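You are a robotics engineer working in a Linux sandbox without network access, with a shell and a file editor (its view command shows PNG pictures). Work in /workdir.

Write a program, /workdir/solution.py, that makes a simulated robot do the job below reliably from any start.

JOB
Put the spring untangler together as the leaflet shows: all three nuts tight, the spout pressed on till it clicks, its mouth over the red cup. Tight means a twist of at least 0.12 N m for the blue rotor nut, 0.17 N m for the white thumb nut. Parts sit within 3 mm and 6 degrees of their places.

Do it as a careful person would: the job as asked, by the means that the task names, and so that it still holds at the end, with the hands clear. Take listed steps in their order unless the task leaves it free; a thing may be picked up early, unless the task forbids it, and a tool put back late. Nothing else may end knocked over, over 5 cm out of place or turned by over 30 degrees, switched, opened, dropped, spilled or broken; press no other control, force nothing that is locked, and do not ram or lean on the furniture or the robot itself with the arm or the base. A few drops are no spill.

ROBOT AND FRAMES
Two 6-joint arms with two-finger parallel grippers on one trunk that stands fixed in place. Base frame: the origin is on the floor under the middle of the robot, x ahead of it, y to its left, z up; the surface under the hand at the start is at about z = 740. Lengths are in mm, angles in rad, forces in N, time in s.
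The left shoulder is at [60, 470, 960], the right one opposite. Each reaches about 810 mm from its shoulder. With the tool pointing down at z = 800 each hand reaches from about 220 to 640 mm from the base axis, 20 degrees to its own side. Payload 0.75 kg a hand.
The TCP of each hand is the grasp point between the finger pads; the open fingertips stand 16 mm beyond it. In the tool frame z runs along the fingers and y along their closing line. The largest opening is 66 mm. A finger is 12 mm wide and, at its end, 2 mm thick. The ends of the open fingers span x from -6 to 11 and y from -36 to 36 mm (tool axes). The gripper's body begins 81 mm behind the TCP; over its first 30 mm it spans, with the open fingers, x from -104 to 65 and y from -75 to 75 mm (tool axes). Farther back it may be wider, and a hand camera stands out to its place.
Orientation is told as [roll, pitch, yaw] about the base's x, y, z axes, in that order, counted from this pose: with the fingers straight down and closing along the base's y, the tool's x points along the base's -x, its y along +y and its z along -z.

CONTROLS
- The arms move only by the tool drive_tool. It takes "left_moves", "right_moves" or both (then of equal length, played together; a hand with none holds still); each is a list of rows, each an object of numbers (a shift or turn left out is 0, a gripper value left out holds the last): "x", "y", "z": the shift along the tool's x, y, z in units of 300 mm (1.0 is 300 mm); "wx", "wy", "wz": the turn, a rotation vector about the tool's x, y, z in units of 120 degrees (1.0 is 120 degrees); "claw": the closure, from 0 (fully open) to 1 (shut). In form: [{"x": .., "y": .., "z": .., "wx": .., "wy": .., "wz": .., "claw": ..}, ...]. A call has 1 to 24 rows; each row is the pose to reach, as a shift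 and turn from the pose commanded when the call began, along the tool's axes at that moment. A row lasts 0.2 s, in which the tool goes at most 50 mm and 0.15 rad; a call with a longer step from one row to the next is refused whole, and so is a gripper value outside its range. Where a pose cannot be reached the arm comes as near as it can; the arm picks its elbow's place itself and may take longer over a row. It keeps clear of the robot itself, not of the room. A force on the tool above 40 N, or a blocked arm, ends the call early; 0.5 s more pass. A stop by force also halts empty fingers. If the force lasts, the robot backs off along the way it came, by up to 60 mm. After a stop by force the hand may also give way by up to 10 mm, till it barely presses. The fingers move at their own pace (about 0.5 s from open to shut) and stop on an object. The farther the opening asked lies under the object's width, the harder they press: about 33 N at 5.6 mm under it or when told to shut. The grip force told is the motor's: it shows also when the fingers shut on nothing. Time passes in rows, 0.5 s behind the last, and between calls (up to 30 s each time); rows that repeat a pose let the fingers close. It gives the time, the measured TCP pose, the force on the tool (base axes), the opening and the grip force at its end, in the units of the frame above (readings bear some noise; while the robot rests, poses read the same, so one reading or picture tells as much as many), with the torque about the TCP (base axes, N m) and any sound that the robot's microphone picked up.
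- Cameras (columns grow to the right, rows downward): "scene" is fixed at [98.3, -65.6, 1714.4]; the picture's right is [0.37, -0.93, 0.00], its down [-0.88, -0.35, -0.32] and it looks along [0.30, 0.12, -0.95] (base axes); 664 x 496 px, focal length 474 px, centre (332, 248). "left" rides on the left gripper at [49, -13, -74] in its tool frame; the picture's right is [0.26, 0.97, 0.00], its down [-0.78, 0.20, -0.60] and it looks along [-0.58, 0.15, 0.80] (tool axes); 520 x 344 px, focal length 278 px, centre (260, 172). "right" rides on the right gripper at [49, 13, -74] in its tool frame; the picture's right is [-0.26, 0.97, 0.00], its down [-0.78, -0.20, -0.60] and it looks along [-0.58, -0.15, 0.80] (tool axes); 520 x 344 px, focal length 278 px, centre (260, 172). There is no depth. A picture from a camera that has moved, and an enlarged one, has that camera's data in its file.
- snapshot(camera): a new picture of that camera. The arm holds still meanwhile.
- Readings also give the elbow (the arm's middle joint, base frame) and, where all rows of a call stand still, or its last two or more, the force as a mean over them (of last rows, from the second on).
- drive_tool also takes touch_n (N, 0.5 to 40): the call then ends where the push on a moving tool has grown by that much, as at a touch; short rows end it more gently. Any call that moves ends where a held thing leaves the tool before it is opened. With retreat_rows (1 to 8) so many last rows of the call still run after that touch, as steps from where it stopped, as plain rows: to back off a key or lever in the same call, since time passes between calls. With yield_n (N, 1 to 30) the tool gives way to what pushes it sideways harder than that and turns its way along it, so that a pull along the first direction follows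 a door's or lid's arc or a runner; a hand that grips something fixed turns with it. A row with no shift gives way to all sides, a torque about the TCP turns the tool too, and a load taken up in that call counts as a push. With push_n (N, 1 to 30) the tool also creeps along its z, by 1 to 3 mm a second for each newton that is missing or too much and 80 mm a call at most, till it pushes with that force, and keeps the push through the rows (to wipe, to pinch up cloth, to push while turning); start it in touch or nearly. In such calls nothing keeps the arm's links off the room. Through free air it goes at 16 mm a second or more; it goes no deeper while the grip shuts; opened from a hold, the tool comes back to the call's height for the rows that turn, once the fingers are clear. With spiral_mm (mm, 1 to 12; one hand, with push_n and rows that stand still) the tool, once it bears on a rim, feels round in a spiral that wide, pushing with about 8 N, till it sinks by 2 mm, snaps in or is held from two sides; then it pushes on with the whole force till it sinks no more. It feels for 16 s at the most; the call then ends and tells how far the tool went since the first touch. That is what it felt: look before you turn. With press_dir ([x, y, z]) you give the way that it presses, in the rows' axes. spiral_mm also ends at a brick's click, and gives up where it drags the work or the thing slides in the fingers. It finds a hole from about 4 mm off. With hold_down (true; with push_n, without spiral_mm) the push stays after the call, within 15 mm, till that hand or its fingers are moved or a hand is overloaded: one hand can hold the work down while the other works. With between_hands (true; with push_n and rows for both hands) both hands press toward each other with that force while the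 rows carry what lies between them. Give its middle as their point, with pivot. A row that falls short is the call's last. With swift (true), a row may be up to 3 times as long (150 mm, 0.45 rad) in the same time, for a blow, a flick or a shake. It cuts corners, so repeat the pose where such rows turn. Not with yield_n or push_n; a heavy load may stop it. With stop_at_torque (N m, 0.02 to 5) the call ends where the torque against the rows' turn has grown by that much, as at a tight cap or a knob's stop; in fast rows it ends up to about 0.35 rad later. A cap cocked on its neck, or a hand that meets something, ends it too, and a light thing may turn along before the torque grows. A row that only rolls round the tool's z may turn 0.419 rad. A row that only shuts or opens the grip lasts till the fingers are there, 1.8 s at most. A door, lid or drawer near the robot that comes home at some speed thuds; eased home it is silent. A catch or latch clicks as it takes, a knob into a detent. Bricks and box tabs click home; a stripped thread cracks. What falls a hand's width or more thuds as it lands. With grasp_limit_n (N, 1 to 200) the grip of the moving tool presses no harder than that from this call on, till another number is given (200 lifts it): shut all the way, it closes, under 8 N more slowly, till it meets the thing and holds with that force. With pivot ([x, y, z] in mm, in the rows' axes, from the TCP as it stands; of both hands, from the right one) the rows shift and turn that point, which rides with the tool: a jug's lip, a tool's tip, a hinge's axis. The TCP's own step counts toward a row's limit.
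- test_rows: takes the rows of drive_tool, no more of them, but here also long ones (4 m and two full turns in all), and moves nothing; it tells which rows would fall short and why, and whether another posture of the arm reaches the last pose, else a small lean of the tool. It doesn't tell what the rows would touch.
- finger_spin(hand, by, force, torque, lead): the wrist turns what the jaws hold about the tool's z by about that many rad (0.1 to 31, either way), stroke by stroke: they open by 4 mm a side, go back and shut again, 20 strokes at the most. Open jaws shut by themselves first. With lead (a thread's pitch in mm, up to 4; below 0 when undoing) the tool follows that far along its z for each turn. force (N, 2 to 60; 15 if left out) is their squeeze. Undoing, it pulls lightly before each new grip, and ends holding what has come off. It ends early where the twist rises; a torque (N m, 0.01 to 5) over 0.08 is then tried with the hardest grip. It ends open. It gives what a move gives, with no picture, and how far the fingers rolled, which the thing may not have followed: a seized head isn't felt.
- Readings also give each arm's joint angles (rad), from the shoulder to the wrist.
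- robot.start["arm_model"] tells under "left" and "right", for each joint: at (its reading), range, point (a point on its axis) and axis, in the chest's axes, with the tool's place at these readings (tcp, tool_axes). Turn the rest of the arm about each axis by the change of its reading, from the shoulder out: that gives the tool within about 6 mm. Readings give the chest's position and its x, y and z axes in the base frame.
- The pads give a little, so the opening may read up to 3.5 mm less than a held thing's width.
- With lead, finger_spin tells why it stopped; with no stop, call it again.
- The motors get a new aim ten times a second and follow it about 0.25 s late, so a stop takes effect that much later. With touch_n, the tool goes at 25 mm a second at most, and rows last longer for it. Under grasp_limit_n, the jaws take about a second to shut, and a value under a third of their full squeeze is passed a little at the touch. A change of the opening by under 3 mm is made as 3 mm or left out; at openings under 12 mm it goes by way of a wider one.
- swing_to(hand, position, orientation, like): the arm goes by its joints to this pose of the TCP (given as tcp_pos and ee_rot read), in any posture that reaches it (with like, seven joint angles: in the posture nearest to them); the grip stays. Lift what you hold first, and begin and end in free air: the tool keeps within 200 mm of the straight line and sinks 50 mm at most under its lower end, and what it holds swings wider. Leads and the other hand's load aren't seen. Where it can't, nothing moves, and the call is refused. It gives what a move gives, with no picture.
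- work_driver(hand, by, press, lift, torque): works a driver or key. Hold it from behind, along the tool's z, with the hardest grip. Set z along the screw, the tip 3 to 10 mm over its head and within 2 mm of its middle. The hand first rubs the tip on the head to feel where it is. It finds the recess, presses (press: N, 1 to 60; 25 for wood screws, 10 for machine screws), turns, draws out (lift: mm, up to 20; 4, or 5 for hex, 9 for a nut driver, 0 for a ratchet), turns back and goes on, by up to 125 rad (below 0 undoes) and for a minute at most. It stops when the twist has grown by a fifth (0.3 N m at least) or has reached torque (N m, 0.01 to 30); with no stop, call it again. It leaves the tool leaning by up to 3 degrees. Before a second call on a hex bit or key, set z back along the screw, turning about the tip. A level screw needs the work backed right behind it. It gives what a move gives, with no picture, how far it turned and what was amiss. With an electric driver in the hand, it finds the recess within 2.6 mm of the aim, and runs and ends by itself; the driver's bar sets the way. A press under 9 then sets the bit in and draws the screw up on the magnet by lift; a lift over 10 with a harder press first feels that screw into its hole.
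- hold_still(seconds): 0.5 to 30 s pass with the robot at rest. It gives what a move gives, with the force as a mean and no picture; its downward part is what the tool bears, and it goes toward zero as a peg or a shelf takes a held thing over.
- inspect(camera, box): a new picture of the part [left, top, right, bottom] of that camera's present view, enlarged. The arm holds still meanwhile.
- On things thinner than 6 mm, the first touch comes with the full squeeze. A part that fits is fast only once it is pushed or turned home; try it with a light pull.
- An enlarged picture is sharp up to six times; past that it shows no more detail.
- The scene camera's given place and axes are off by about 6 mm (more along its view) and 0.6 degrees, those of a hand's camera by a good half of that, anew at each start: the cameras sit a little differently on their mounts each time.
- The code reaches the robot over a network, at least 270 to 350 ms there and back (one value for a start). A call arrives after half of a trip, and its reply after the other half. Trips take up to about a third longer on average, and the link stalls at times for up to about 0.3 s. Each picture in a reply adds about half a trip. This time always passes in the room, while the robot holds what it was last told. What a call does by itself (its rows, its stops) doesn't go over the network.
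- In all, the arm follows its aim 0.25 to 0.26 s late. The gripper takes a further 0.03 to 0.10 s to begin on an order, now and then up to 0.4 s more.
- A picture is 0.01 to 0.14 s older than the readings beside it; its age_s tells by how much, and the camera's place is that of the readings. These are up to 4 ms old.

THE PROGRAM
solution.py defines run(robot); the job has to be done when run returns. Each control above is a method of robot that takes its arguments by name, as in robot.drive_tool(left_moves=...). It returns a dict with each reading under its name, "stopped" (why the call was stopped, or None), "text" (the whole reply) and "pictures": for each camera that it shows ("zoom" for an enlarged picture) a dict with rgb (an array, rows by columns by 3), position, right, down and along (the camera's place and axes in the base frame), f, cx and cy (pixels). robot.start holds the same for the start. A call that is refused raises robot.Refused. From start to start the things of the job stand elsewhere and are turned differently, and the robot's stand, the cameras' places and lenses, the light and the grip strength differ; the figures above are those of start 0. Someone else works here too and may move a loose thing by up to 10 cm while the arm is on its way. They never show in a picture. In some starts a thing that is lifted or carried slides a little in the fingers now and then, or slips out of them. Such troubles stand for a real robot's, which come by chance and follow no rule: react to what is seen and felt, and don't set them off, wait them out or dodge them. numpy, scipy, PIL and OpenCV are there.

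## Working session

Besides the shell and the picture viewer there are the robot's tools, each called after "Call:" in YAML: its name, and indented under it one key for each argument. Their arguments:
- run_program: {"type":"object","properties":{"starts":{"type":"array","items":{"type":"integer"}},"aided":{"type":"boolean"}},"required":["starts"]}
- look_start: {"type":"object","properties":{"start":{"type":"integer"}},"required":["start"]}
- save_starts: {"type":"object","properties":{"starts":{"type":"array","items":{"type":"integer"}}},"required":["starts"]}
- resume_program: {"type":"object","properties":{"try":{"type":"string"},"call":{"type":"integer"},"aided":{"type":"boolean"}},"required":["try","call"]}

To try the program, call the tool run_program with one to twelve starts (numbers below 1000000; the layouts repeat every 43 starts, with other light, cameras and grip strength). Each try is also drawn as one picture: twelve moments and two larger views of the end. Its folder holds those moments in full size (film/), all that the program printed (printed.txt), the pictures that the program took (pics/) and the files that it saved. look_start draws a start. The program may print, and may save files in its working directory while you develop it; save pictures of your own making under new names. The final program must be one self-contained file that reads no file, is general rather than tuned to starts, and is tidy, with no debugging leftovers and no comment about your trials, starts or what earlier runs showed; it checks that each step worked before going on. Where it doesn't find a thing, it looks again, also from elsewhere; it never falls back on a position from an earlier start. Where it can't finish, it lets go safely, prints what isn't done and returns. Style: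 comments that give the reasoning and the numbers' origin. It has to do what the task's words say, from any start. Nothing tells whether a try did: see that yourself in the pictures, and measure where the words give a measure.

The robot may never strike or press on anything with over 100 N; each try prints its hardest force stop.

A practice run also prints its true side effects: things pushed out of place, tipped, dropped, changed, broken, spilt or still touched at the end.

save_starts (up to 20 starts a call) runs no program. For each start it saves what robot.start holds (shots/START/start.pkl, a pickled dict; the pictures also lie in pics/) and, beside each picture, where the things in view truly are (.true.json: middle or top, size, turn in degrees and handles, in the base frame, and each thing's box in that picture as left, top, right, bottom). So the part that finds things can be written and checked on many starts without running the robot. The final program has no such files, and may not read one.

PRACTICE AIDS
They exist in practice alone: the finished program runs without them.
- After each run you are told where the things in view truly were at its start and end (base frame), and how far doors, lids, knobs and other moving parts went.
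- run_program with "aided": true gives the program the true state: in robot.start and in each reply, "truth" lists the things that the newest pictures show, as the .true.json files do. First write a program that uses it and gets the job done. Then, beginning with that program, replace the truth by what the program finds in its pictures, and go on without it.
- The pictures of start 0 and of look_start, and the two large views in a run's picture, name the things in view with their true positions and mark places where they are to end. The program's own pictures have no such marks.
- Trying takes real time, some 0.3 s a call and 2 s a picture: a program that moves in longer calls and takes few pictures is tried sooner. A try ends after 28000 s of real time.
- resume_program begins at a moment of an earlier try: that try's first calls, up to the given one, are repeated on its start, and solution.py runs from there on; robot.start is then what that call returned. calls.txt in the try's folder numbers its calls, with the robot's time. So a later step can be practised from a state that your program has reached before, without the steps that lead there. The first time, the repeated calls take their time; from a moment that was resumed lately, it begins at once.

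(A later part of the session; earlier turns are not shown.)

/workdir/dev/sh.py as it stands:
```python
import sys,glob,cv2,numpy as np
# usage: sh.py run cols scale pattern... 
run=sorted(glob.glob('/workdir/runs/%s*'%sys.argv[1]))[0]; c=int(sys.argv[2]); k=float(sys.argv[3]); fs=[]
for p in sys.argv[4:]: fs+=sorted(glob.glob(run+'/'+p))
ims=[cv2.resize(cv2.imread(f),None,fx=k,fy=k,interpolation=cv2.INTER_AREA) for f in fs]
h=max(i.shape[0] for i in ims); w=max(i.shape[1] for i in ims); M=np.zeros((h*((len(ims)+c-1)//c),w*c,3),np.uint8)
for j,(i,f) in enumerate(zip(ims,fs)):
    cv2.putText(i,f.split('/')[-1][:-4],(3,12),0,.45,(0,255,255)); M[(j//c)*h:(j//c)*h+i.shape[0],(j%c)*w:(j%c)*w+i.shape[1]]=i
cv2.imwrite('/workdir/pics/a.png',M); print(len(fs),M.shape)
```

View /workdir/runs/051_start262/film.png

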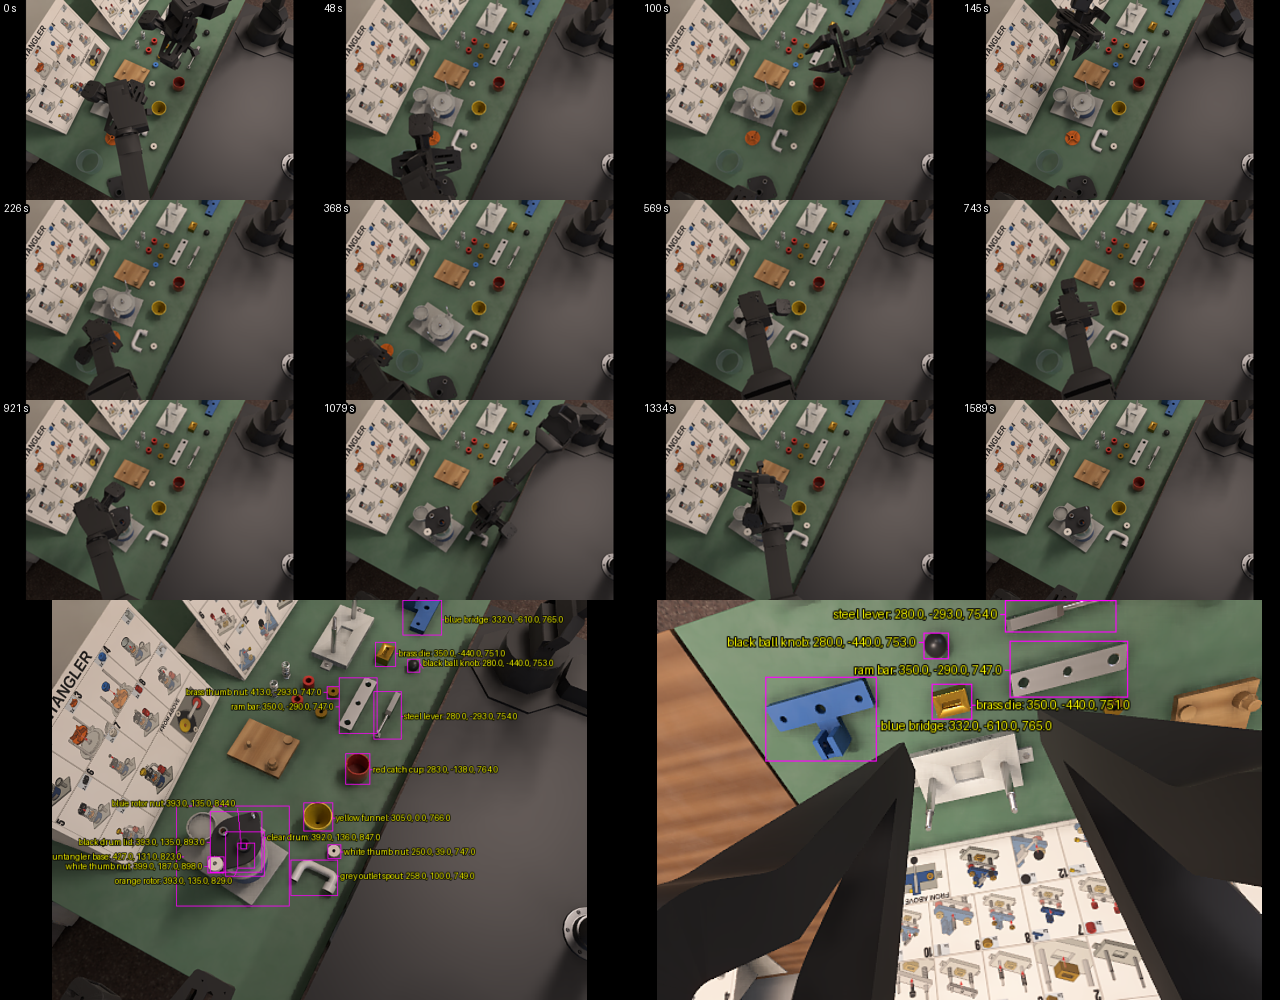

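```bash
cd /workdir; python3 dev/sh.py 051_start262 4 0.6 'pics/926_left.png' 'pics/927_zoom.png' 'pics/93[01]_zoom.png' 'pics/991_left.png' 'pics/992_zoom.png' 'pics/99[67]_zoom.png'; ls runs/051_start262/pics | sort -n | tail -40 | grep png | tr '\n' ' '; cat src/30_vision.py
```

```text
8 (412, 1248, 3)
1082_zoom.png 1083_zoom.png 1084_zoom.png 1085_zoom.png 1086_zoom.png 1087_zoom.png 1088_zoom.png 1089_zoom.png 1090_zoom.png 1094_zoom.png 1096_zoom.png 1097_zoom.png 1098_zoom.png 1099_zoom.png 1100_zoom.png 1101_zoom.png 1104_left.png 1105_zoom.png 1108_zoom.png 1109_zoom.png 

# -------------------------------------------------------------------------------------- vision

# Colours are told in log(R/G), log(B/G) and log brightness. The table's green, the commonest colour
# of any view, gives each camera's cast: neutral grey lies this far from it.
GREY_FROM_GREEN = np.array([0.24, 0.17, 0.0])
# Hue (degrees), its half width and the least strength of each paint in that plane.
PAINTS = {"orange": (-52, 16, 0.62), "red": (-8, 18, 0.5), "yellow": (-83, 12, 0.85),
          "blue": (139, 28, 0.35), "green": (-143, 20, 0.17), "wood": (-55, 18, 0.3)}
WAYS = 8                                              # edge directions that are told apart


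def ramp(v, low, high):
    return np.clip((v - low) / (high - low), 0, 1)


def log_colour(rgb):
    v = np.log(cv2.GaussianBlur(rgb.astype(np.float32), (0, 0), 0.9) + 6)
    return np.dstack([v[..., 0] - v[..., 1], v[..., 2] - v[..., 1], v.mean(2)])


def green_in(rgb):
    """The table's log colour in a wide view, whatever the camera's cast: the colour that is common
    there while the grey that goes with it, of leaflets and robot, is common too."""
    v, step = log_colour(rgb).reshape(-1, 3), 0.02
    counts = np.histogram2d(*v[v[:, 2] > 3.5, :2].T, 100, [(-1, 1)] * 2)[0]
    counts = ndimage.gaussian_filter(counts, 1.5)
    both = counts * ndimage.shift(counts, -GREY_FROM_GREEN[:2] / step, order=1)
    hue = (np.array(np.unravel_index(both.argmax(), both.shape)) + 0.5) * step - 1
    return np.r_[hue, 4.5]


def table_colour(rgb, usual):
    """The table's log colour in this picture and the share of the picture that it fills."""
    v = log_colour(rgb)
    green = (v[..., :2] < usual[:2] + 0.11).all(-1) & (v[..., 2] > 3.5)
    return (np.median(v[green], axis=0), green.mean()) if green.any() else (usual, 0.0)


class Picture:
    def __init__(self, data, green, camera=None):
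        self.rgb, self.f, self.green, self.camera = data["rgb"], float(data["f"]), green, camera
        self.q = self.opening = None                  # of the arm that carries the camera
        self.centre = np.array([data["cx"], data["cy"]]) - 0.5
        self.size = np.array(self.rgb.shape[1::-1])
        axes = np.array([data["right"], data["down"], data["along"]]).T
        self.told = pose(data["position"], Rotation.from_matrix(axes).as_matrix())
        self.pose = self.told                         # replaced by the calibrated pose
        self.blinds = []                              # (shape, pose in the camera's frame)
        self.cache = {}
        self.grain = float(np.median(np.linalg.norm(self.soft[2:] - self.soft[:-2], axis=2))) / 2

    @property
    def soft(self):
        """The picture smoothed; the square root evens out the grain between light and dark."""
        if "soft" not in self.cache:
            smooth = cv2.GaussianBlur(self.rgb.astype(np.float32), (0, 0), 0.9)
            self.cache["soft"] = np.sqrt(smooth + 4)
        return self.cache["soft"]

    def pixels(self, in_camera):
        return self.centre + self.f * in_camera[..., :2] / np.maximum(in_camera[..., 2:], 1.0)

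    def project(self, points):
        return self.pixels(apply(inv(self.pose), points))

    def inside(self, uv, margin=3):
        return ((uv >= margin) & (uv <= self.size - 1 - margin)).all(-1)

    def colour(self, name):
        """How well each pixel matches a colour, 0 to 1."""
        if "hue" not in self.cache:
            v = log_colour(self.rgb) - (self.green + GREY_FROM_GREEN).astype(np.float32)
            self.cache["hue"] = (np.arctan2(v[..., 1], v[..., 0]) / DEG,
                                 np.hypot(v[..., 0], v[..., 1]), v[..., 2])
        if name not in self.cache:
            hue, strength, light = self.cache["hue"]

            def near(middle, width):
                return ramp(abs((hue - middle + 180) % 360 - 180), 1.4 * width, 0.8 * width)
            if name in PAINTS:
                middle, width, least = PAINTS[name]
                match = near(middle, width) * ramp(strength, 0.6 * least, 1.1 * least)
            elif name == "glass":                     # the drum turns the green behind it bluish
                match = near(172, 22) * ramp(strength, 0.07, 0.13) * ramp(strength, 0.45, 0.3)
            else:
                low, high = {"grey": (-0.5, -0.2), "white": (-0.1, 0.3), "dark": (-0.1, -0.4)}[name]
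                match = ramp(strength, 0.2, 0.11) * ramp(light, low, high)
            self.cache[name] = match.astype(np.float32)
        return self.cache[name]

    def evidence(self, blur, colours):
        """Maps of edge strength for each direction, then of the colours, at half size."""
        if "ways" not in self.cache:
            gx, gy = (cv2.Sobel(self.soft, -1, *d, ksize=5) / 128 for d in ((1, 0), (0, 1)))
            xx, xy, yy = ((a * b).sum(2) for a, b in ((gx, gx), (gx, gy), (gy, gy)))
            xx, xy, yy = (cv2.GaussianBlur(m, (0, 0), 1.0) for m in (xx, xy, yy))
            scale = xx + yy + (0.03 + 1.5 * self.grain) ** 2
            angles = np.arange(WAYS) * 2 * PI / WAYS
            self.cache["ways"] = [np.maximum(((xx - yy) * c + 2 * xy * s) / scale, 0) ** 2
                                  for c, s in np.float32([np.cos(angles), np.sin(angles)]).T]
        key = (blur, tuple(colours))
        if key not in self.cache:
            def smooth(m, sigma):
                half = cv2.resize(m.astype(np.float32), None, fx=0.5, fy=0.5,
                                  interpolation=cv2.INTER_AREA)
                return cv2.GaussianBlur(half, (0, 0), max(sigma / 2, 0.3))
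            # Busy backgrounds such as the leaflet have edges everywhere: only the excess counts.
            busy = smooth(np.mean(self.cache["ways"], axis=0), 10)
            maps = [(smooth(m, blur) - busy) * (1 + blur / 4) for m in self.cache["ways"]]
            maps += [smooth(self.colour(name), blur / 2) - 0.3 for name in colours]
            self.cache[key] = np.pad(np.array(maps), ((0, 0), (1, 1), (1, 1)))
        return self.cache[key]

    def look_up(self, maps, layer, uv):
        u = np.clip(uv[..., 0] * 0.5 + 1.25, 0, maps.shape[2] - 1).astype(np.int32)
        v = np.clip(uv[..., 1] * 0.5 + 1.25, 0, maps.shape[1] - 1).astype(np.int32)
        return maps[layer, v, u]

    def crossings(self, uv, normal, reach):
        """Edge strength along each normal, out to `reach` pixels either way."""
        steps = np.arange(-reach - 1, reach + 2)[None, :, None]
        along, total = np.c_[-normal[:, 1], normal[:, 0]], 0
        for side in (-3, -1.5, 0, 1.5, 3):
            at = (uv[:, None] + steps * normal[:, None] + side * along[:, None]).astype(np.float32)
            total = total + cv2.remap(self.soft, at[..., 0], at[..., 1], cv2.INTER_CUBIC,
                                      borderMode=cv2.BORDER_REPLICATE)
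        return np.linalg.norm(total[:, 2:] - total[:, :-2], axis=2) / 10


class Sight:
    """What one picture should show of a body: a list of (shape, pose on the body)."""

    def __init__(self, picture, body, T, others=()):
        self.picture = picture
        self.to_camera = inv(picture.pose) @ T
        eye = inv(self.to_camera)[:3, 3]
        solids = [(s, inv(A), -0.3) for s, A in body]
        solids += [(s, inv(A) @ T, 1.0) for s, A in others]
        solids += [(s, inv(A) @ self.to_camera, 1.5) for s, A in picture.blinds]

        def shown(P, own=True):
            in_camera = apply(self.to_camera, P)
            ok = (in_camera[:, 2] > 15) & picture.inside(picture.pixels(in_camera))
            for shape, A, grow in solids[0 if own else len(body):]:
                ok[ok] = ~shape.hides(apply(A, P[ok]), apply(A, eye), grow)
            return ok
        edges = [(s.edges(apply(inv(A), eye)), A) for s, A in body]
        P = np.vstack([apply(A, p) for (p, _), A in edges])
        tangents = np.vstack([t @ A[:3, :3].T for (_, t), A in edges])
        ok = shown(P)
        self.points, self.in_camera = P[ok], apply(self.to_camera, P[ok])
        self.uv = picture.pixels(self.in_camera)
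        t = picture.pixels(apply(self.to_camera, P[ok] + 0.05 * tangents[ok])) - self.uv
        self.normal = np.c_[t[:, 1], -t[:, 0]] / (np.linalg.norm(t, axis=1, keepdims=True) + 1e-12)
        spots = np.vstack([apply(A, s.spots) for s, A in body])
        facing = np.vstack([s.spot_normals @ A[:3, :3].T for s, A in body])
        any_side = ~facing.any(1)
        ok = np.where(any_side, shown(spots, own=False), shown(spots + 0.5 * facing)
                      & ((facing * (eye - spots)).sum(1) > 0.15 * norm(eye)))
        self.spots = spots[ok]
        self.colours = [c for c, k in zip(sum((s.colours for s, _ in body), []), ok) if k]

    def outward(self):
        """The edges' normals, turned to point away from the middle of what shows."""
        middle = (self.uv.min(0) + self.uv.max(0)) / 2
        return self.normal * np.sign(((self.uv - middle) * self.normal).sum(1, keepdims=True))

    def slopes(self):
        """Pixels that each edge point moves along its normal for a six-vector of the body."""
        c, n = self.in_camera, self.normal
        g = np.c_[n / c[:, 2:], -(n * c[:, :2]).sum(1) / c[:, 2] ** 2] @ self.to_camera[:3, :3]
        return self.picture.f * np.c_[g, np.cross(self.points, g)]

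    def offsets(self, sigma):
        """Distance to the likeliest edge along each normal, and a weight (0 where none shows)."""
        reach = int(2.5 * sigma + 2)
        E = self.picture.crossings(self.uv, self.normal, reach)
        steps, middle = np.arange(1 - reach, reach), E[:, 1:-1]
        floor = 0.015 + 1.2 * self.picture.grain
        peak = (middle >= E[:, :-2]) & (middle > E[:, 2:]) & (middle > floor)
        merit = peak * np.sqrt(np.minimum(middle, 0.5)) * np.exp(-0.5 * (steps / sigma) ** 2)
        i, j = np.arange(len(E)), merit.argmax(1)
        a, b, c = E[i, j], E[i, j + 1], E[i, j + 2]
        found = merit.max(1) > 0
        between = np.where(found, 0.5 * (a - c) / np.minimum(a - 2 * b + c, -1e-9), 0)
        return steps[j] + between, found * ramp(b, 0.5 * floor, 0.15 + 2 * floor)

    def merit(self, R, p, blur):
        """Evidence for the body moved by each of the turns R and shifts p."""
        names = sorted(set(self.colours))
        skip = max(1, len(self.points) // 220)
        n = self.normal[::skip]
        layer = np.r_[np.round(np.arctan2(n[:, 1], n[:, 0]) / PI * WAYS) % WAYS,
                      [WAYS + names.index(c) for c in self.colours]].astype(int)
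        weight = np.r_[np.full(len(n), 1 / max(len(n), 1)),
                       np.full(len(self.spots), 0.6 / max(len(self.spots), 8))]
        P = np.vstack([self.points[::skip], self.spots]).astype(np.float32)
        C = self.to_camera
        moved = P @ (C[:3, :3] @ R).transpose(0, 2, 1).astype(np.float32)
        moved += apply(C, p)[:, None].astype(np.float32)
        maps = self.picture.evidence(blur, names)
        return self.picture.look_up(maps, layer, self.picture.pixels(moved)) @ weight

    def paint_match(self):
        if not len(self.spots):
            return 0.0
        uv = self.picture.pixels(apply(self.to_camera, self.spots)).round().astype(int)
        return float(np.mean([self.picture.colour(c)[v, u] for c, (u, v) in zip(self.colours, uv)]))


class Fit:
    """A fitted pose. `edges` is the share of its edges found, `paint` that of its colours, and
    `all_round` the share of edges found on the side that does worst."""

    def __init__(self, T, information=np.zeros((6, 6)), edges=0.0, paint=0.0, count=0,
                 all_round=0.0):
        self.T, self.information = T, information
        self.edges, self.paint, self.count, self.all_round = edges, paint, count, all_round
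        self.merit = edges + 0.4 * paint


def settle(pictures, body, T, prior, cov, others=(), sigmas=(3, 2, 1.5, 1.2, 1)):
    """Robust least squares on the edges nearest to where the pose T puts them."""
    stiff = np.linalg.inv(cov)
    for sigma in sigmas:
        sights = [s for s in (Sight(p, body, T, others) for p in pictures) if len(s.points)]
        if not sights:
            return Fit(T)
        d, w = (np.concatenate(v) for v in zip(*(s.offsets(sigma) for s in sights)))
        J, x, off = np.vstack([s.slopes() for s in sights]), np.zeros(6), gap(T, prior)
        for _ in range(4):
            # Neighbouring points err together, so each counts as good to about 1.5 px only.
            weight = 0.45 * w / (1 + ((d - J @ x) / (0.6 * sigma)) ** 2)
            information = J.T @ (weight[:, None] * J)
            x = np.linalg.solve(information + stiff, J.T @ (weight * d) + stiff @ off)
        T = T @ nudge(x)
    found = np.exp(-0.5 * ((d - J @ x) / 0.9) ** 2) * np.minimum(2 * w, 1)
    angles = np.arange(WAYS) * 2 * PI / WAYS
    outward = np.vstack([s.outward() for s in sights])
    ways = (outward @ [np.cos(angles), np.sin(angles)]).clip(0) ** 3
    all_round = ((found @ ways + 1) / (ways.sum(0) + 2)).min()     # a hidden side counts as half
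    return Fit(T, information, float(found.mean()), np.mean([s.paint_match() for s in sights]),
               len(d), all_round)


def fit(pictures, body, prior, cov, others=(), rivals=3):
    """The body's pose near `prior`: a population search on blurred evidence, then `settle`."""
    sights = [s for s in (Sight(p, body, prior, others) for p in pictures) if len(s.points) > 8]
    if not sights:
        return Fit(prior)
    root = np.linalg.cholesky(cov)
    moves = np.vstack([s.slopes() for s in sights]) @ root
    # Steps are scaled so that each direction moves the edges by about the present blur.
    power, axes = np.linalg.eigh(moves.T @ moves / len(moves))
    reach = np.sqrt(power.clip(1e-9))
    rng = np.random.default_rng(0)
    z = np.vstack([np.zeros(6), 1.3 * rng.normal(size=(min(int(60 * reach[-1]) + 200, 2500), 6))])
    for blur in [b for b in (12, 6, 3) if b < reach[-1]] + [1.5]:
        for size in (1.0, 0.6, 0.35):
            x = z @ root.T
            merit = sum(s.merit(turn(x[:, 3:]), x[:, :3], blur) for s in sights) / len(sights)
            z = z[np.argsort(0.003 * (z * z).sum(1) - merit)]
            best = []                                 # unlike leaders, so that rivals stay alive
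            for candidate in z[:200]:
                if len(best) < 12 and all(norm((candidate - b) @ axes * reach) > size * blur
                                          for b in best):
                    best.append(candidate)
            best = np.array(best)
            step = np.minimum(size * blur / reach, 0.6) * rng.normal(size=(420, 6))
            parents = (len(best) * rng.random(420) ** 2).astype(int)
            z = np.vstack([best, best[parents] + step @ axes.T])
    starts = [prior @ nudge(root @ b) for b in best[:1]]
    starts += [prior @ nudge(root @ b) for b in best[1:]
               if norm((b - best[0]) @ axes * reach) > 2][:rivals - 1]
    rough = [settle(pictures, body, T, prior, cov, others, (2.5, 1.5)) for T in starts]
    return settle(pictures, body, max(rough, key=lambda f: f.merit).T, prior, cov, others,
                  (1.5, 1.2, 1))


def tempered(name, found, prior, cov, eye):
    """One picture tells distance only by apparent size, and an edge may show 0.3 mm off. So along
    the line of sight the prior gets back some of the say that the fit has taken from it."""
    ray = apply(inv(found.T), eye) - middle_of(name, np.eye(4))
    noise = spread(0.1, 0.1)
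    noise[:3, :3] += np.outer(ray, ray) * (0.6 / np.ptp(skin(name)[:, :2], axis=0).min()) ** 2
    stiff, kept = np.linalg.inv(cov), np.linalg.inv(np.eye(6) + found.information @ noise)
    return found.T @ nudge(np.linalg.solve(kept @ found.information + stiff,
                                           (np.eye(6) - kept) @ stiff @ gap(found.T, prior)))


def scan(picture, name, body, cell, taken=()):
    """(merit, rest, pose) of the likeliest ways in which a thing rests with its middle in this
    cell, and not where the points `taken` stand."""
    middle, radius = cell.mean(0), size_of(name)
    scale, blur = picture.f / norm(middle - picture.pose[:3, 3]), 1.2 + 0.08 * radius
    spots = np.mgrid[cell[0, 0]:cell[-1, 0]:1.4 * blur, cell[0, 1]:cell[-1, 1]:1.4 * blur,
                     middle[2]:middle[2] + 0.5].reshape(3, -1).T
    if len(taken):
        spots = spots[cKDTree(taken[:, :2]).query(spots[:, :2])[0] > 0.4 * radius]
    uv = picture.project(spots + UP * skin(name)[:, 2].mean() * (name != "spout"))
    spots, uv = spots[picture.inside(uv)], uv[picture.inside(uv)].astype(int)
    if name != "drum":                                # its colour depends on what is behind it
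        colour = picture.colour(colour_of(name))
        near, far = (cv2.blur(colour, (int(k * radius * scale) + 1,) * 2)[uv[:, 1], uv[:, 0]]
                     for k in (1.4, 5))
        spots = spots[(near > 0.12) & ((far < 0.55) | (radius > 30))]     # else it is the leaflet
    found = []
    for number, rest in enumerate(RESTS[name] if len(spots) else []):
        still = name not in SAME and abs(rest[2, 2]) > 0.99
        for yaw in np.arange(0, 1 if still else 90 if name == "rotor" else 360, 10) * DEG:
            T = flat(*spots.mean(0)[:2], yaw, middle[2]) @ rest
            sight, shifts = Sight(picture, body, T), (spots - spots.mean(0))
            if len(sight.points) > 8:
                merit = sight.merit(np.eye(3)[None].repeat(len(spots), 0), shifts @ T[:3, :3],
                                    round(blur * scale, 0) + 0.5)
                for _ in range(2):
                    k = merit.argmax()
                    found.append((merit[k], number, pose(shifts[k]) @ T))
                    merit[np.linalg.norm(spots - spots[k], axis=1) < radius] = -np.inf
    return found


def spill(picture, name, T, beside):
    """The share of a thing's colour just outside its outline: high on a patch that is too big.
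    The points `beside` are those of other things, which may have that colour too."""
    def mm_from(mask):
        pixels = cv2.distanceTransform(mask, cv2.DIST_L2, 3).clip(0, 1e4)
        return pixels * norm((T - picture.pose)[:3, 3]) / picture.f
    uv, theirs = (picture.project(P).astype(np.int32) for P in (apply(T, skin(name)), beside))
    outside, free = np.ones((2, *picture.rgb.shape[:2]), np.uint8)
    cv2.fillConvexPoly(outside, cv2.convexHull(uv), 0)
    free[tuple(theirs[picture.inside(theirs)].T[::-1])] = 0
    ring = (abs(mm_from(outside) - 4.5) < 2.5) & (mm_from(free) > 2.5)
    return float(picture.colour(colour_of(name))[ring].mean()) if ring.any() else 0.0


def alone(name):
    return [(SHAPES[name], np.eye(4))]


def seen_from(camera, T, shift, degrees):
    """What a camera's pose error means as an error of the body at T."""
    A = adjoint(inv(T) @ camera)
    return A @ spread(shift, degrees) @ A.T
```

View /workdir/pics/a.png

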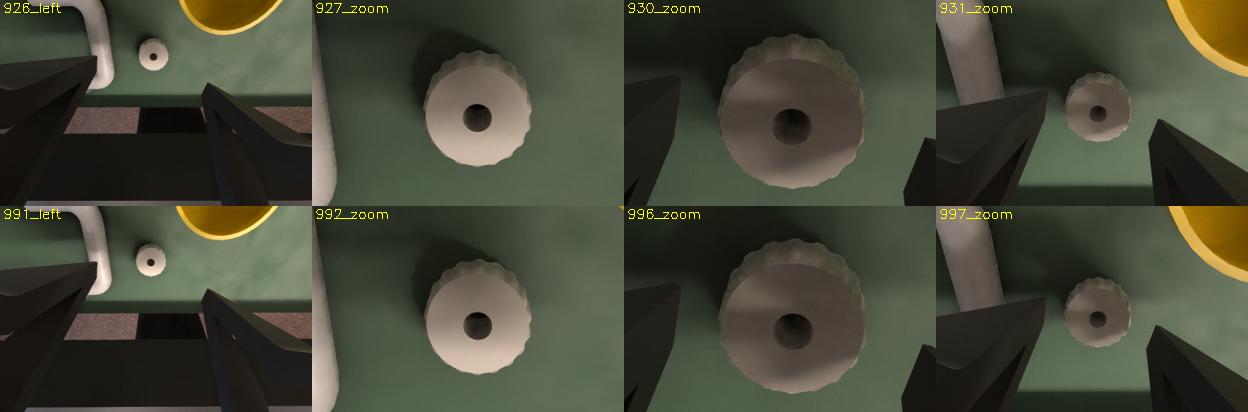

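```bash
cd /workdir; cat src/25_parts.py; grep -n "convincing" src/*.py; sed -n 1,200p src/40_arm.py | grep -n "class Rig" ; sed -n '/class Rig/,$p' src/40_arm.py
```

```text
# ------------------------------------------------------------------------------ parts and holds

class Hold:
    """A way to grip a part: the tool's pose in the part's frame, and the width between the pads."""

    def __init__(self, contact, closing, approach, width, beyond=6.0, pad=PAD_X, fits=True,
                 cost=0.0):
        R = np.array([np.cross(closing, approach), closing, approach]).T
        self.G = pose(contact - R @ (pad, 0, FINGER_TIP - beyond), R)
        self.contact, self.width, self.beyond, self.cost = contact, width, beyond, cost
        self.fits = fits                              # whether the part can be assembled so
        self.opening, self.margin = min(width + 13, WIDEST), 2.5      # margin: to its neighbours

    def slid(self, G):
        """This hold as it has really turned out."""
        hold = copy(self)
        hold.G = G
        return hold

    def snug(self):
        """This hold for a tight spot: the fingers open less and don't go as deep."""
        hold = self.slid(self.G @ pose((0, 0, 2.5 - self.beyond)))
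        hold.opening, hold.margin = self.width + 6.5, 1.4
        return hold


def fan(contact, closing, approach, width, leans, both=False, **details):
    """Holds that lean about the closing line, so that the pads stay flat on the part."""
    closings = [np.array(closing, float)] + both * [-np.array(closing, float)]
    return [Hold(np.array(contact, float), c, turn(np.multiply(closing, lean * DEG)) @ approach,
                 width, **details) for c in closings for lean in leans]


def make_holds():
    x, y, down = np.eye(3)[0], np.eye(3)[1], -UP
    upright = (0, 15, -15, 30, -30, 42, -42, 52, -52)
    fallen = (70, -70, 90, -90, 110, -110, 135, -135, 160, -160, 180)
    holds = {
        "rotor": (fan((20, 0, 11.5), y, down, 3, upright[:3], beyond=5)
                  + fan((21, 0, 11.5), y, down, 3, upright[:7], True, beyond=2.5, fits=False,
                        cost=1)),
        "drum": fan((0, 38.5, 62), y, down, 3, upright, True, beyond=7),
        "lid": [h for a in np.arange(12) * PI / 6
                for h in fan((SOCKET_X, 0, 17), rz(a) @ y, down, 24.8, upright[:7], beyond=5.5)],
        "spout": fan((3, 0, 25.5), y, down, 15.8, (0, 12, -12), True),
        "base": []}
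    for a in np.arange(24) * PI / 12:                 # round things, which let the base swivel
        holds["base"] += fan((DISH_X, 0, 72), rz(a) @ y, down, 57, upright)
        holds["base"] += fan((0, 0, 90), rz(a) @ y, down, 7.8, upright, cost=2)
    for side in (1, -1):
        for along in (30, 38, 46):
            holds["spout"] += fan((along, 0, SPOUT_RISE), UP, side * y, 15.8, upright, True,
                                  beyond=4.5, fits=False)
        for leg, width in (((SPOUT_SPAN, 0, 3), 15.8), ((0, 0, 8), 22)):
            holds["spout"] += fan(leg, x, side * y, width, upright, True, beyond=4.5, fits=False,
                                  cost=2)
    for name, height, width in (("cup", 36, 48), ("funnel", 47, 56)):
        holds[name] = fan((0, 0, height), y, down, width, upright)
        holds[name] += fan((0, 0, height), y, down, width, fallen, fits=False)
    for name, width in (("blue nut", 23), ("white nut", 24.4)):
        # To be spun, a nut has to sit on the wrist's axis.
        holds[name] = fan((0, 0, 10), y, down, width, (0,), pad=0)
        holds[name] += fan((0, 0, 10), y, down, width, upright[1:] + fallen[:6], fits=False)
        holds[name] += fan((0, 0, 6.4), y, down, width, fallen[6:], beyond=3.5, fits=False)
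    return holds


HOLDS = make_holds()
ROUND = [pose(R=rz(a)) for a in np.arange(24) * PI / 12]
# Turns about its own axis that leave a part looking the same.
SAME = {"rotor": ROUND[::6], **dict.fromkeys(("lid", "spout", "base", "board"), ROUND[:1])}


class Part:
    """`place` is its pose on the base, `entry` how far above that it meets what it goes on."""

    def __init__(self, name, place=(0, 0, 0), entry=0.0):
        self.name, self.shape = name, SHAPES[name]
        self.place, self.entry = pose(place), entry
        self.hover = 45.0 if name == "drum" else entry + 16           # the drum, over the rotor
        self.T, self.fitted = None, False             # T: where it lies; None while not known
        self.hold = self.came_from = None             # how and where it was last picked up
        self.astray = False                           # whether it may have landed on the untangler
        self.height, self.tight = 0.0, False          # of a nut on its thread
        self.same = SAME.get(name, ROUND)
        self.turns = ROUND if name == "rotor" else self.same          # that it may be fitted with


def make_parts():
    """In the leaflet's order."""
    hub, lid = COLLAR_TOP + ROTOR_HEIGHT, RING_TOP + DRUM_HEIGHT
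    return [Part("rotor", (0, 0, COLLAR_TOP), SHAFT_TIP - COLLAR_TOP),
            Part("blue nut", (0, 0, hub), SHAFT_TIP - hub),
            Part("drum", (0, 0, RING_TOP), DISC_TOP - RING_TOP),
            Part("lid", (0, 0, lid), ROD_TIP - lid),
            Part("white nut", (0, ROD_Y, LID_TOP), ROD_TIP - LID_TOP),
            Part("white nut", (0, -ROD_Y, LID_TOP), ROD_TIP - LID_TOP),
            Part("cup", (DISH_X, 0, DISH_FLOOR), DISH_TOP - DISH_FLOOR),
            Part("spout", (SPIGOT_X, 0, LID_TOP), SPIGOT_TOP - LID_THICK),
            Part("funnel", (SOCKET_X, 0, lid + SOCKET_TOP - FUNNEL_SUNK), FUNNEL_SUNK)]


# Thin plastic is held gently, in N.
GRIP_LIMIT = {"cup": 12, "funnel": 12}


def laid(name, R):
    """The pose in which a thing in this attitude touches the table, centred on the origin."""
    points = skin(name) @ R[:3, :3].T
    low, high = points.min(0), points.max(0)
    return pose(-np.r_[(low + high)[:2] / 2, low[2]], R[:3, :3])


def make_rests():
    """The attitudes in which each thing can lie on the table, the usual one first."""
    side, over = ry(PI / 2), rx(PI)
    # On its side the funnel rests on its band and the tip of its stem, the spout on its collar.
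    rests = {"blue nut": [side, over], "white nut": [side, over], "cup": [side, over],
             "rotor": [over], "lid": [over], "drum": [side], "base": [], "board": [],
             "funnel": [ry(np.arctan2(42, 20)), over]}
    rests = {name: [np.eye(3)] + more for name, more in rests.items()}
    rests["spout"] = [ry(2.5 * DEG) @ rx(side * 90 * DEG) for side in (1, -1)]
    return {name: [laid(name, R) for R in rests[name]] for name in rests}


RESTS = make_rests()


def levelled(name, T):
    """T set exactly to a resting attitude, if it is within 4 degrees of one."""
    middle = skin(name).mean(0)
    for rest in RESTS[name] if name != "spout" else []:
        up = T[:3, :3] @ rest[2, :3]
        if name not in SAME:                          # a round thing rests at any turn
            up = T[:3, :3] @ np.r_[unit(T[2, :2] + 1e-9) * norm(rest[2, :2]), rest[2, 2]]
        if up[2] > np.cos(4 * DEG):
            R = turn(np.cross(up, UP)) @ T[:3, :3]
            return pose(apply(T, middle) - R @ middle, R)
    return T


def spinless(part, cov):
    """Takes the freedom to turn about its own axis from a round thing: no picture shows it."""
    if part.name in SAME:
        return cov
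    keep = np.diag([1, 1, 1, 1, 1, 0.0])
    return keep @ cov @ keep + spread(0.01, 0.01)


def perched(name, T):
    """Whether a thing is up on the untangler rather than down on the table."""
    return apply(T, skin(name))[:, 2].min() > TABLE + 40


def resting(part, T, shift, height=0.8, tilt=0.5):
    """Uncertainty of a thing that lies about and may be `shift` mm off."""
    if part.name == "spout":                          # it may lie propped on other things
        height, tilt = max(height, 0.5 + 0.5 * shift), max(tilt, 1 + shift)
    elif perched(part.name, T):
        height, tilt = max(height, 1 + shift), max(tilt, 2 + 2 * shift)
    return spinless(part, seen_from(pose(middle_of(part.name, T)), T, (shift, shift, height),
                                    (tilt, tilt, 1.5 * shift)))


def convincing(name, found):
    """The drum has hardly a colour of its own, and glare can hide the lid's."""
    paint = found.paint > 0.45 or name == "lid" and found.edges > 0.7
    if name == "drum":                                # on its side, any straight edge would fit it
        paint = found.paint > 0.1 or found.T[2, 2] > 0.9
    return (found.count >= (300 if name == "base" else 20) and found.edges > 0.45
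            and found.all_round > 0.12 and paint)
src/25_parts.py:167:def convincing(name, found):
src/60_bench.py:189:            if convincing(part.name, found) and found.edges > best:
src/60_bench.py:295:            if convincing(name, found):
src/65_hands.py:364:        if not convincing(part.name, found):
src/80_job.py:117:        unseen = [p for p in known if not convincing(
class Rig:
    """The robot with its cameras, and their calibration."""

    def __init__(self, robot):
        self.robot = robot
        self.arms = {hand: Arm(self, hand) for hand in HANDS}
        self.scene_error, self.clicked = np.zeros(6), False
        pictures = robot.start["pictures"]
        self.usual_greens = {camera: green_in(data["rgb"]) for camera, data in pictures.items()}
        self.greens = dict(self.usual_greens)
        self.lenses = {camera: self.develop(camera, data) for camera, data in pictures.items()}

    def call(self, name, **arguments):
        try:
            reply = getattr(self.robot, name)(**arguments)
        except self.robot.Refused as refusal:
            raise Trouble(f"{name} was refused: {refusal}") from None
        for arm in self.arms.values():
            arm.note(reply)
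        heard = reply["text"].partition("heard:")[2].partition("\n")[0]
        self.clicked |= "click" in heard or "snap" in heard
        return reply

    def develop(self, camera, data):
        # Each picture has its own exposure, so the table in it is the better measure of its light.
        green, share = table_colour(data["rgb"], self.usual_greens[camera])
        if share > 0.1:
            self.greens[camera] = green
        green = self.greens[camera]
        picture = Picture(data, green, camera)
        if camera in self.arms:
            arm = self.arms[camera]
            picture.q, picture.opening = arm.joints_in(picture), round(arm.opening, 1)
            told = picture.told @ inv(camera_mount(camera))
            arm.biases.append(np.r_[told[:3, 3] - arm.read[:3, 3],
                                    turn_of(told[:3, :3] @ arm.read[:3, :3].T)])
        self.place(picture)
        return picture

    def place(self, picture):
        """Gives a picture its camera's calibrated pose."""
        if picture.camera in self.arms:
            arm = self.arms[picture.camera]
            picture.pose = arm.tool(picture.q) @ arm.mount()
            picture.blinds = [(fingers_shape(picture.opening), inv(arm.mount()))]
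        else:
            picture.pose = picture.told @ nudge(self.scene_error)

    def snapshot(self, camera):
        return self.develop(camera, self.call("snapshot", camera=camera)["pictures"][camera])

    def camera_pose(self, camera):
        if camera in self.arms:
            return self.arms[camera].tool() @ self.arms[camera].mount()
        return self.lenses[camera].told @ nudge(self.scene_error)

    def close_up(self, camera, points, margin):
        """An enlarged picture of these points and `margin` mm round them; None if out of view."""
        lens = self.lenses[camera]
        seen = apply(inv(self.camera_pose(camera)), np.reshape(points, (-1, 3)))
        uv = lens.pixels(seen[seen[:, 2] > 20])
        if not lens.inside(uv).any():
            return None
        room = margin * lens.f / np.median(seen[:, 2].clip(20))
        low, high = np.maximum(uv.min(0) - room, 0), np.minimum(uv.max(0) + room, lens.size)
        half = lens.size / 2 * np.clip(((high - low) / lens.size).max(), 1 / 6, 1)
        if half[0] > 0.45 * lens.size[0]:
            return self.snapshot(camera)
        middle = np.clip((low + high) / 2, half, lens.size - half)
        box = [int(v) for v in (*(middle - half), *(middle + half))]
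        reply = self.call("inspect", camera=camera, box=box)
        return self.develop(camera, reply["pictures"]["zoom"])

    def calibrate(self, base_views, finger_views, base):
        """Fits the errors of both arms and of the scene camera, and the base's pose, to views of
        the base and of the fingers. A view is (picture, pose in its camera's frame, information).
        """
        size = np.r_[ERROR_SIZE, ERROR_SIZE, [5, 5, 8], [0.6 * DEG] * 3,
                     [30, 30, 0.5], np.array([0.15, 0.15, 10]) * DEG]
        # No view counts as better than the arm's own model is: 0.2 mm and 0.08 degrees.
        roots = [np.linalg.cholesky(np.linalg.inv(np.linalg.inv(information + 1e-6 * np.eye(6))
                                                  + spread(0.2, 0.08))).T
                 for *_, information in base_views + finger_views]

        def misses(x):
            errors = x * size
            self.arms["left"].errors, self.arms["right"].errors = errors[:18], errors[18:36]
            self.scene_error, B = errors[36:42], base @ nudge(errors[42:])
            for picture, *_ in base_views:
                self.place(picture)
            gaps = [gap(picture.pose @ seen, B) for picture, seen, _ in base_views]
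            gaps += [gap(self.arms[picture.camera].mount() @ seen, np.eye(4))
                     for picture, seen, _ in finger_views]
            gaps = np.array([root @ g for root, g in zip(roots, gaps)])
            return gaps, np.linalg.norm(gaps, axis=1, keepdims=True)

        x, trust = np.zeros(48), 1.0
        for _ in range(3):                            # a view that disagrees loses its say
            x = least_squares(lambda x: np.r_[(misses(x)[0] * trust).ravel(), x], x, method="lm",
                              ftol=1e-3).x
            trust = 1 / np.hypot(1, misses(x)[1] / 5)
        return base @ nudge((x * size)[42:]), misses(x)[1].ravel()
```

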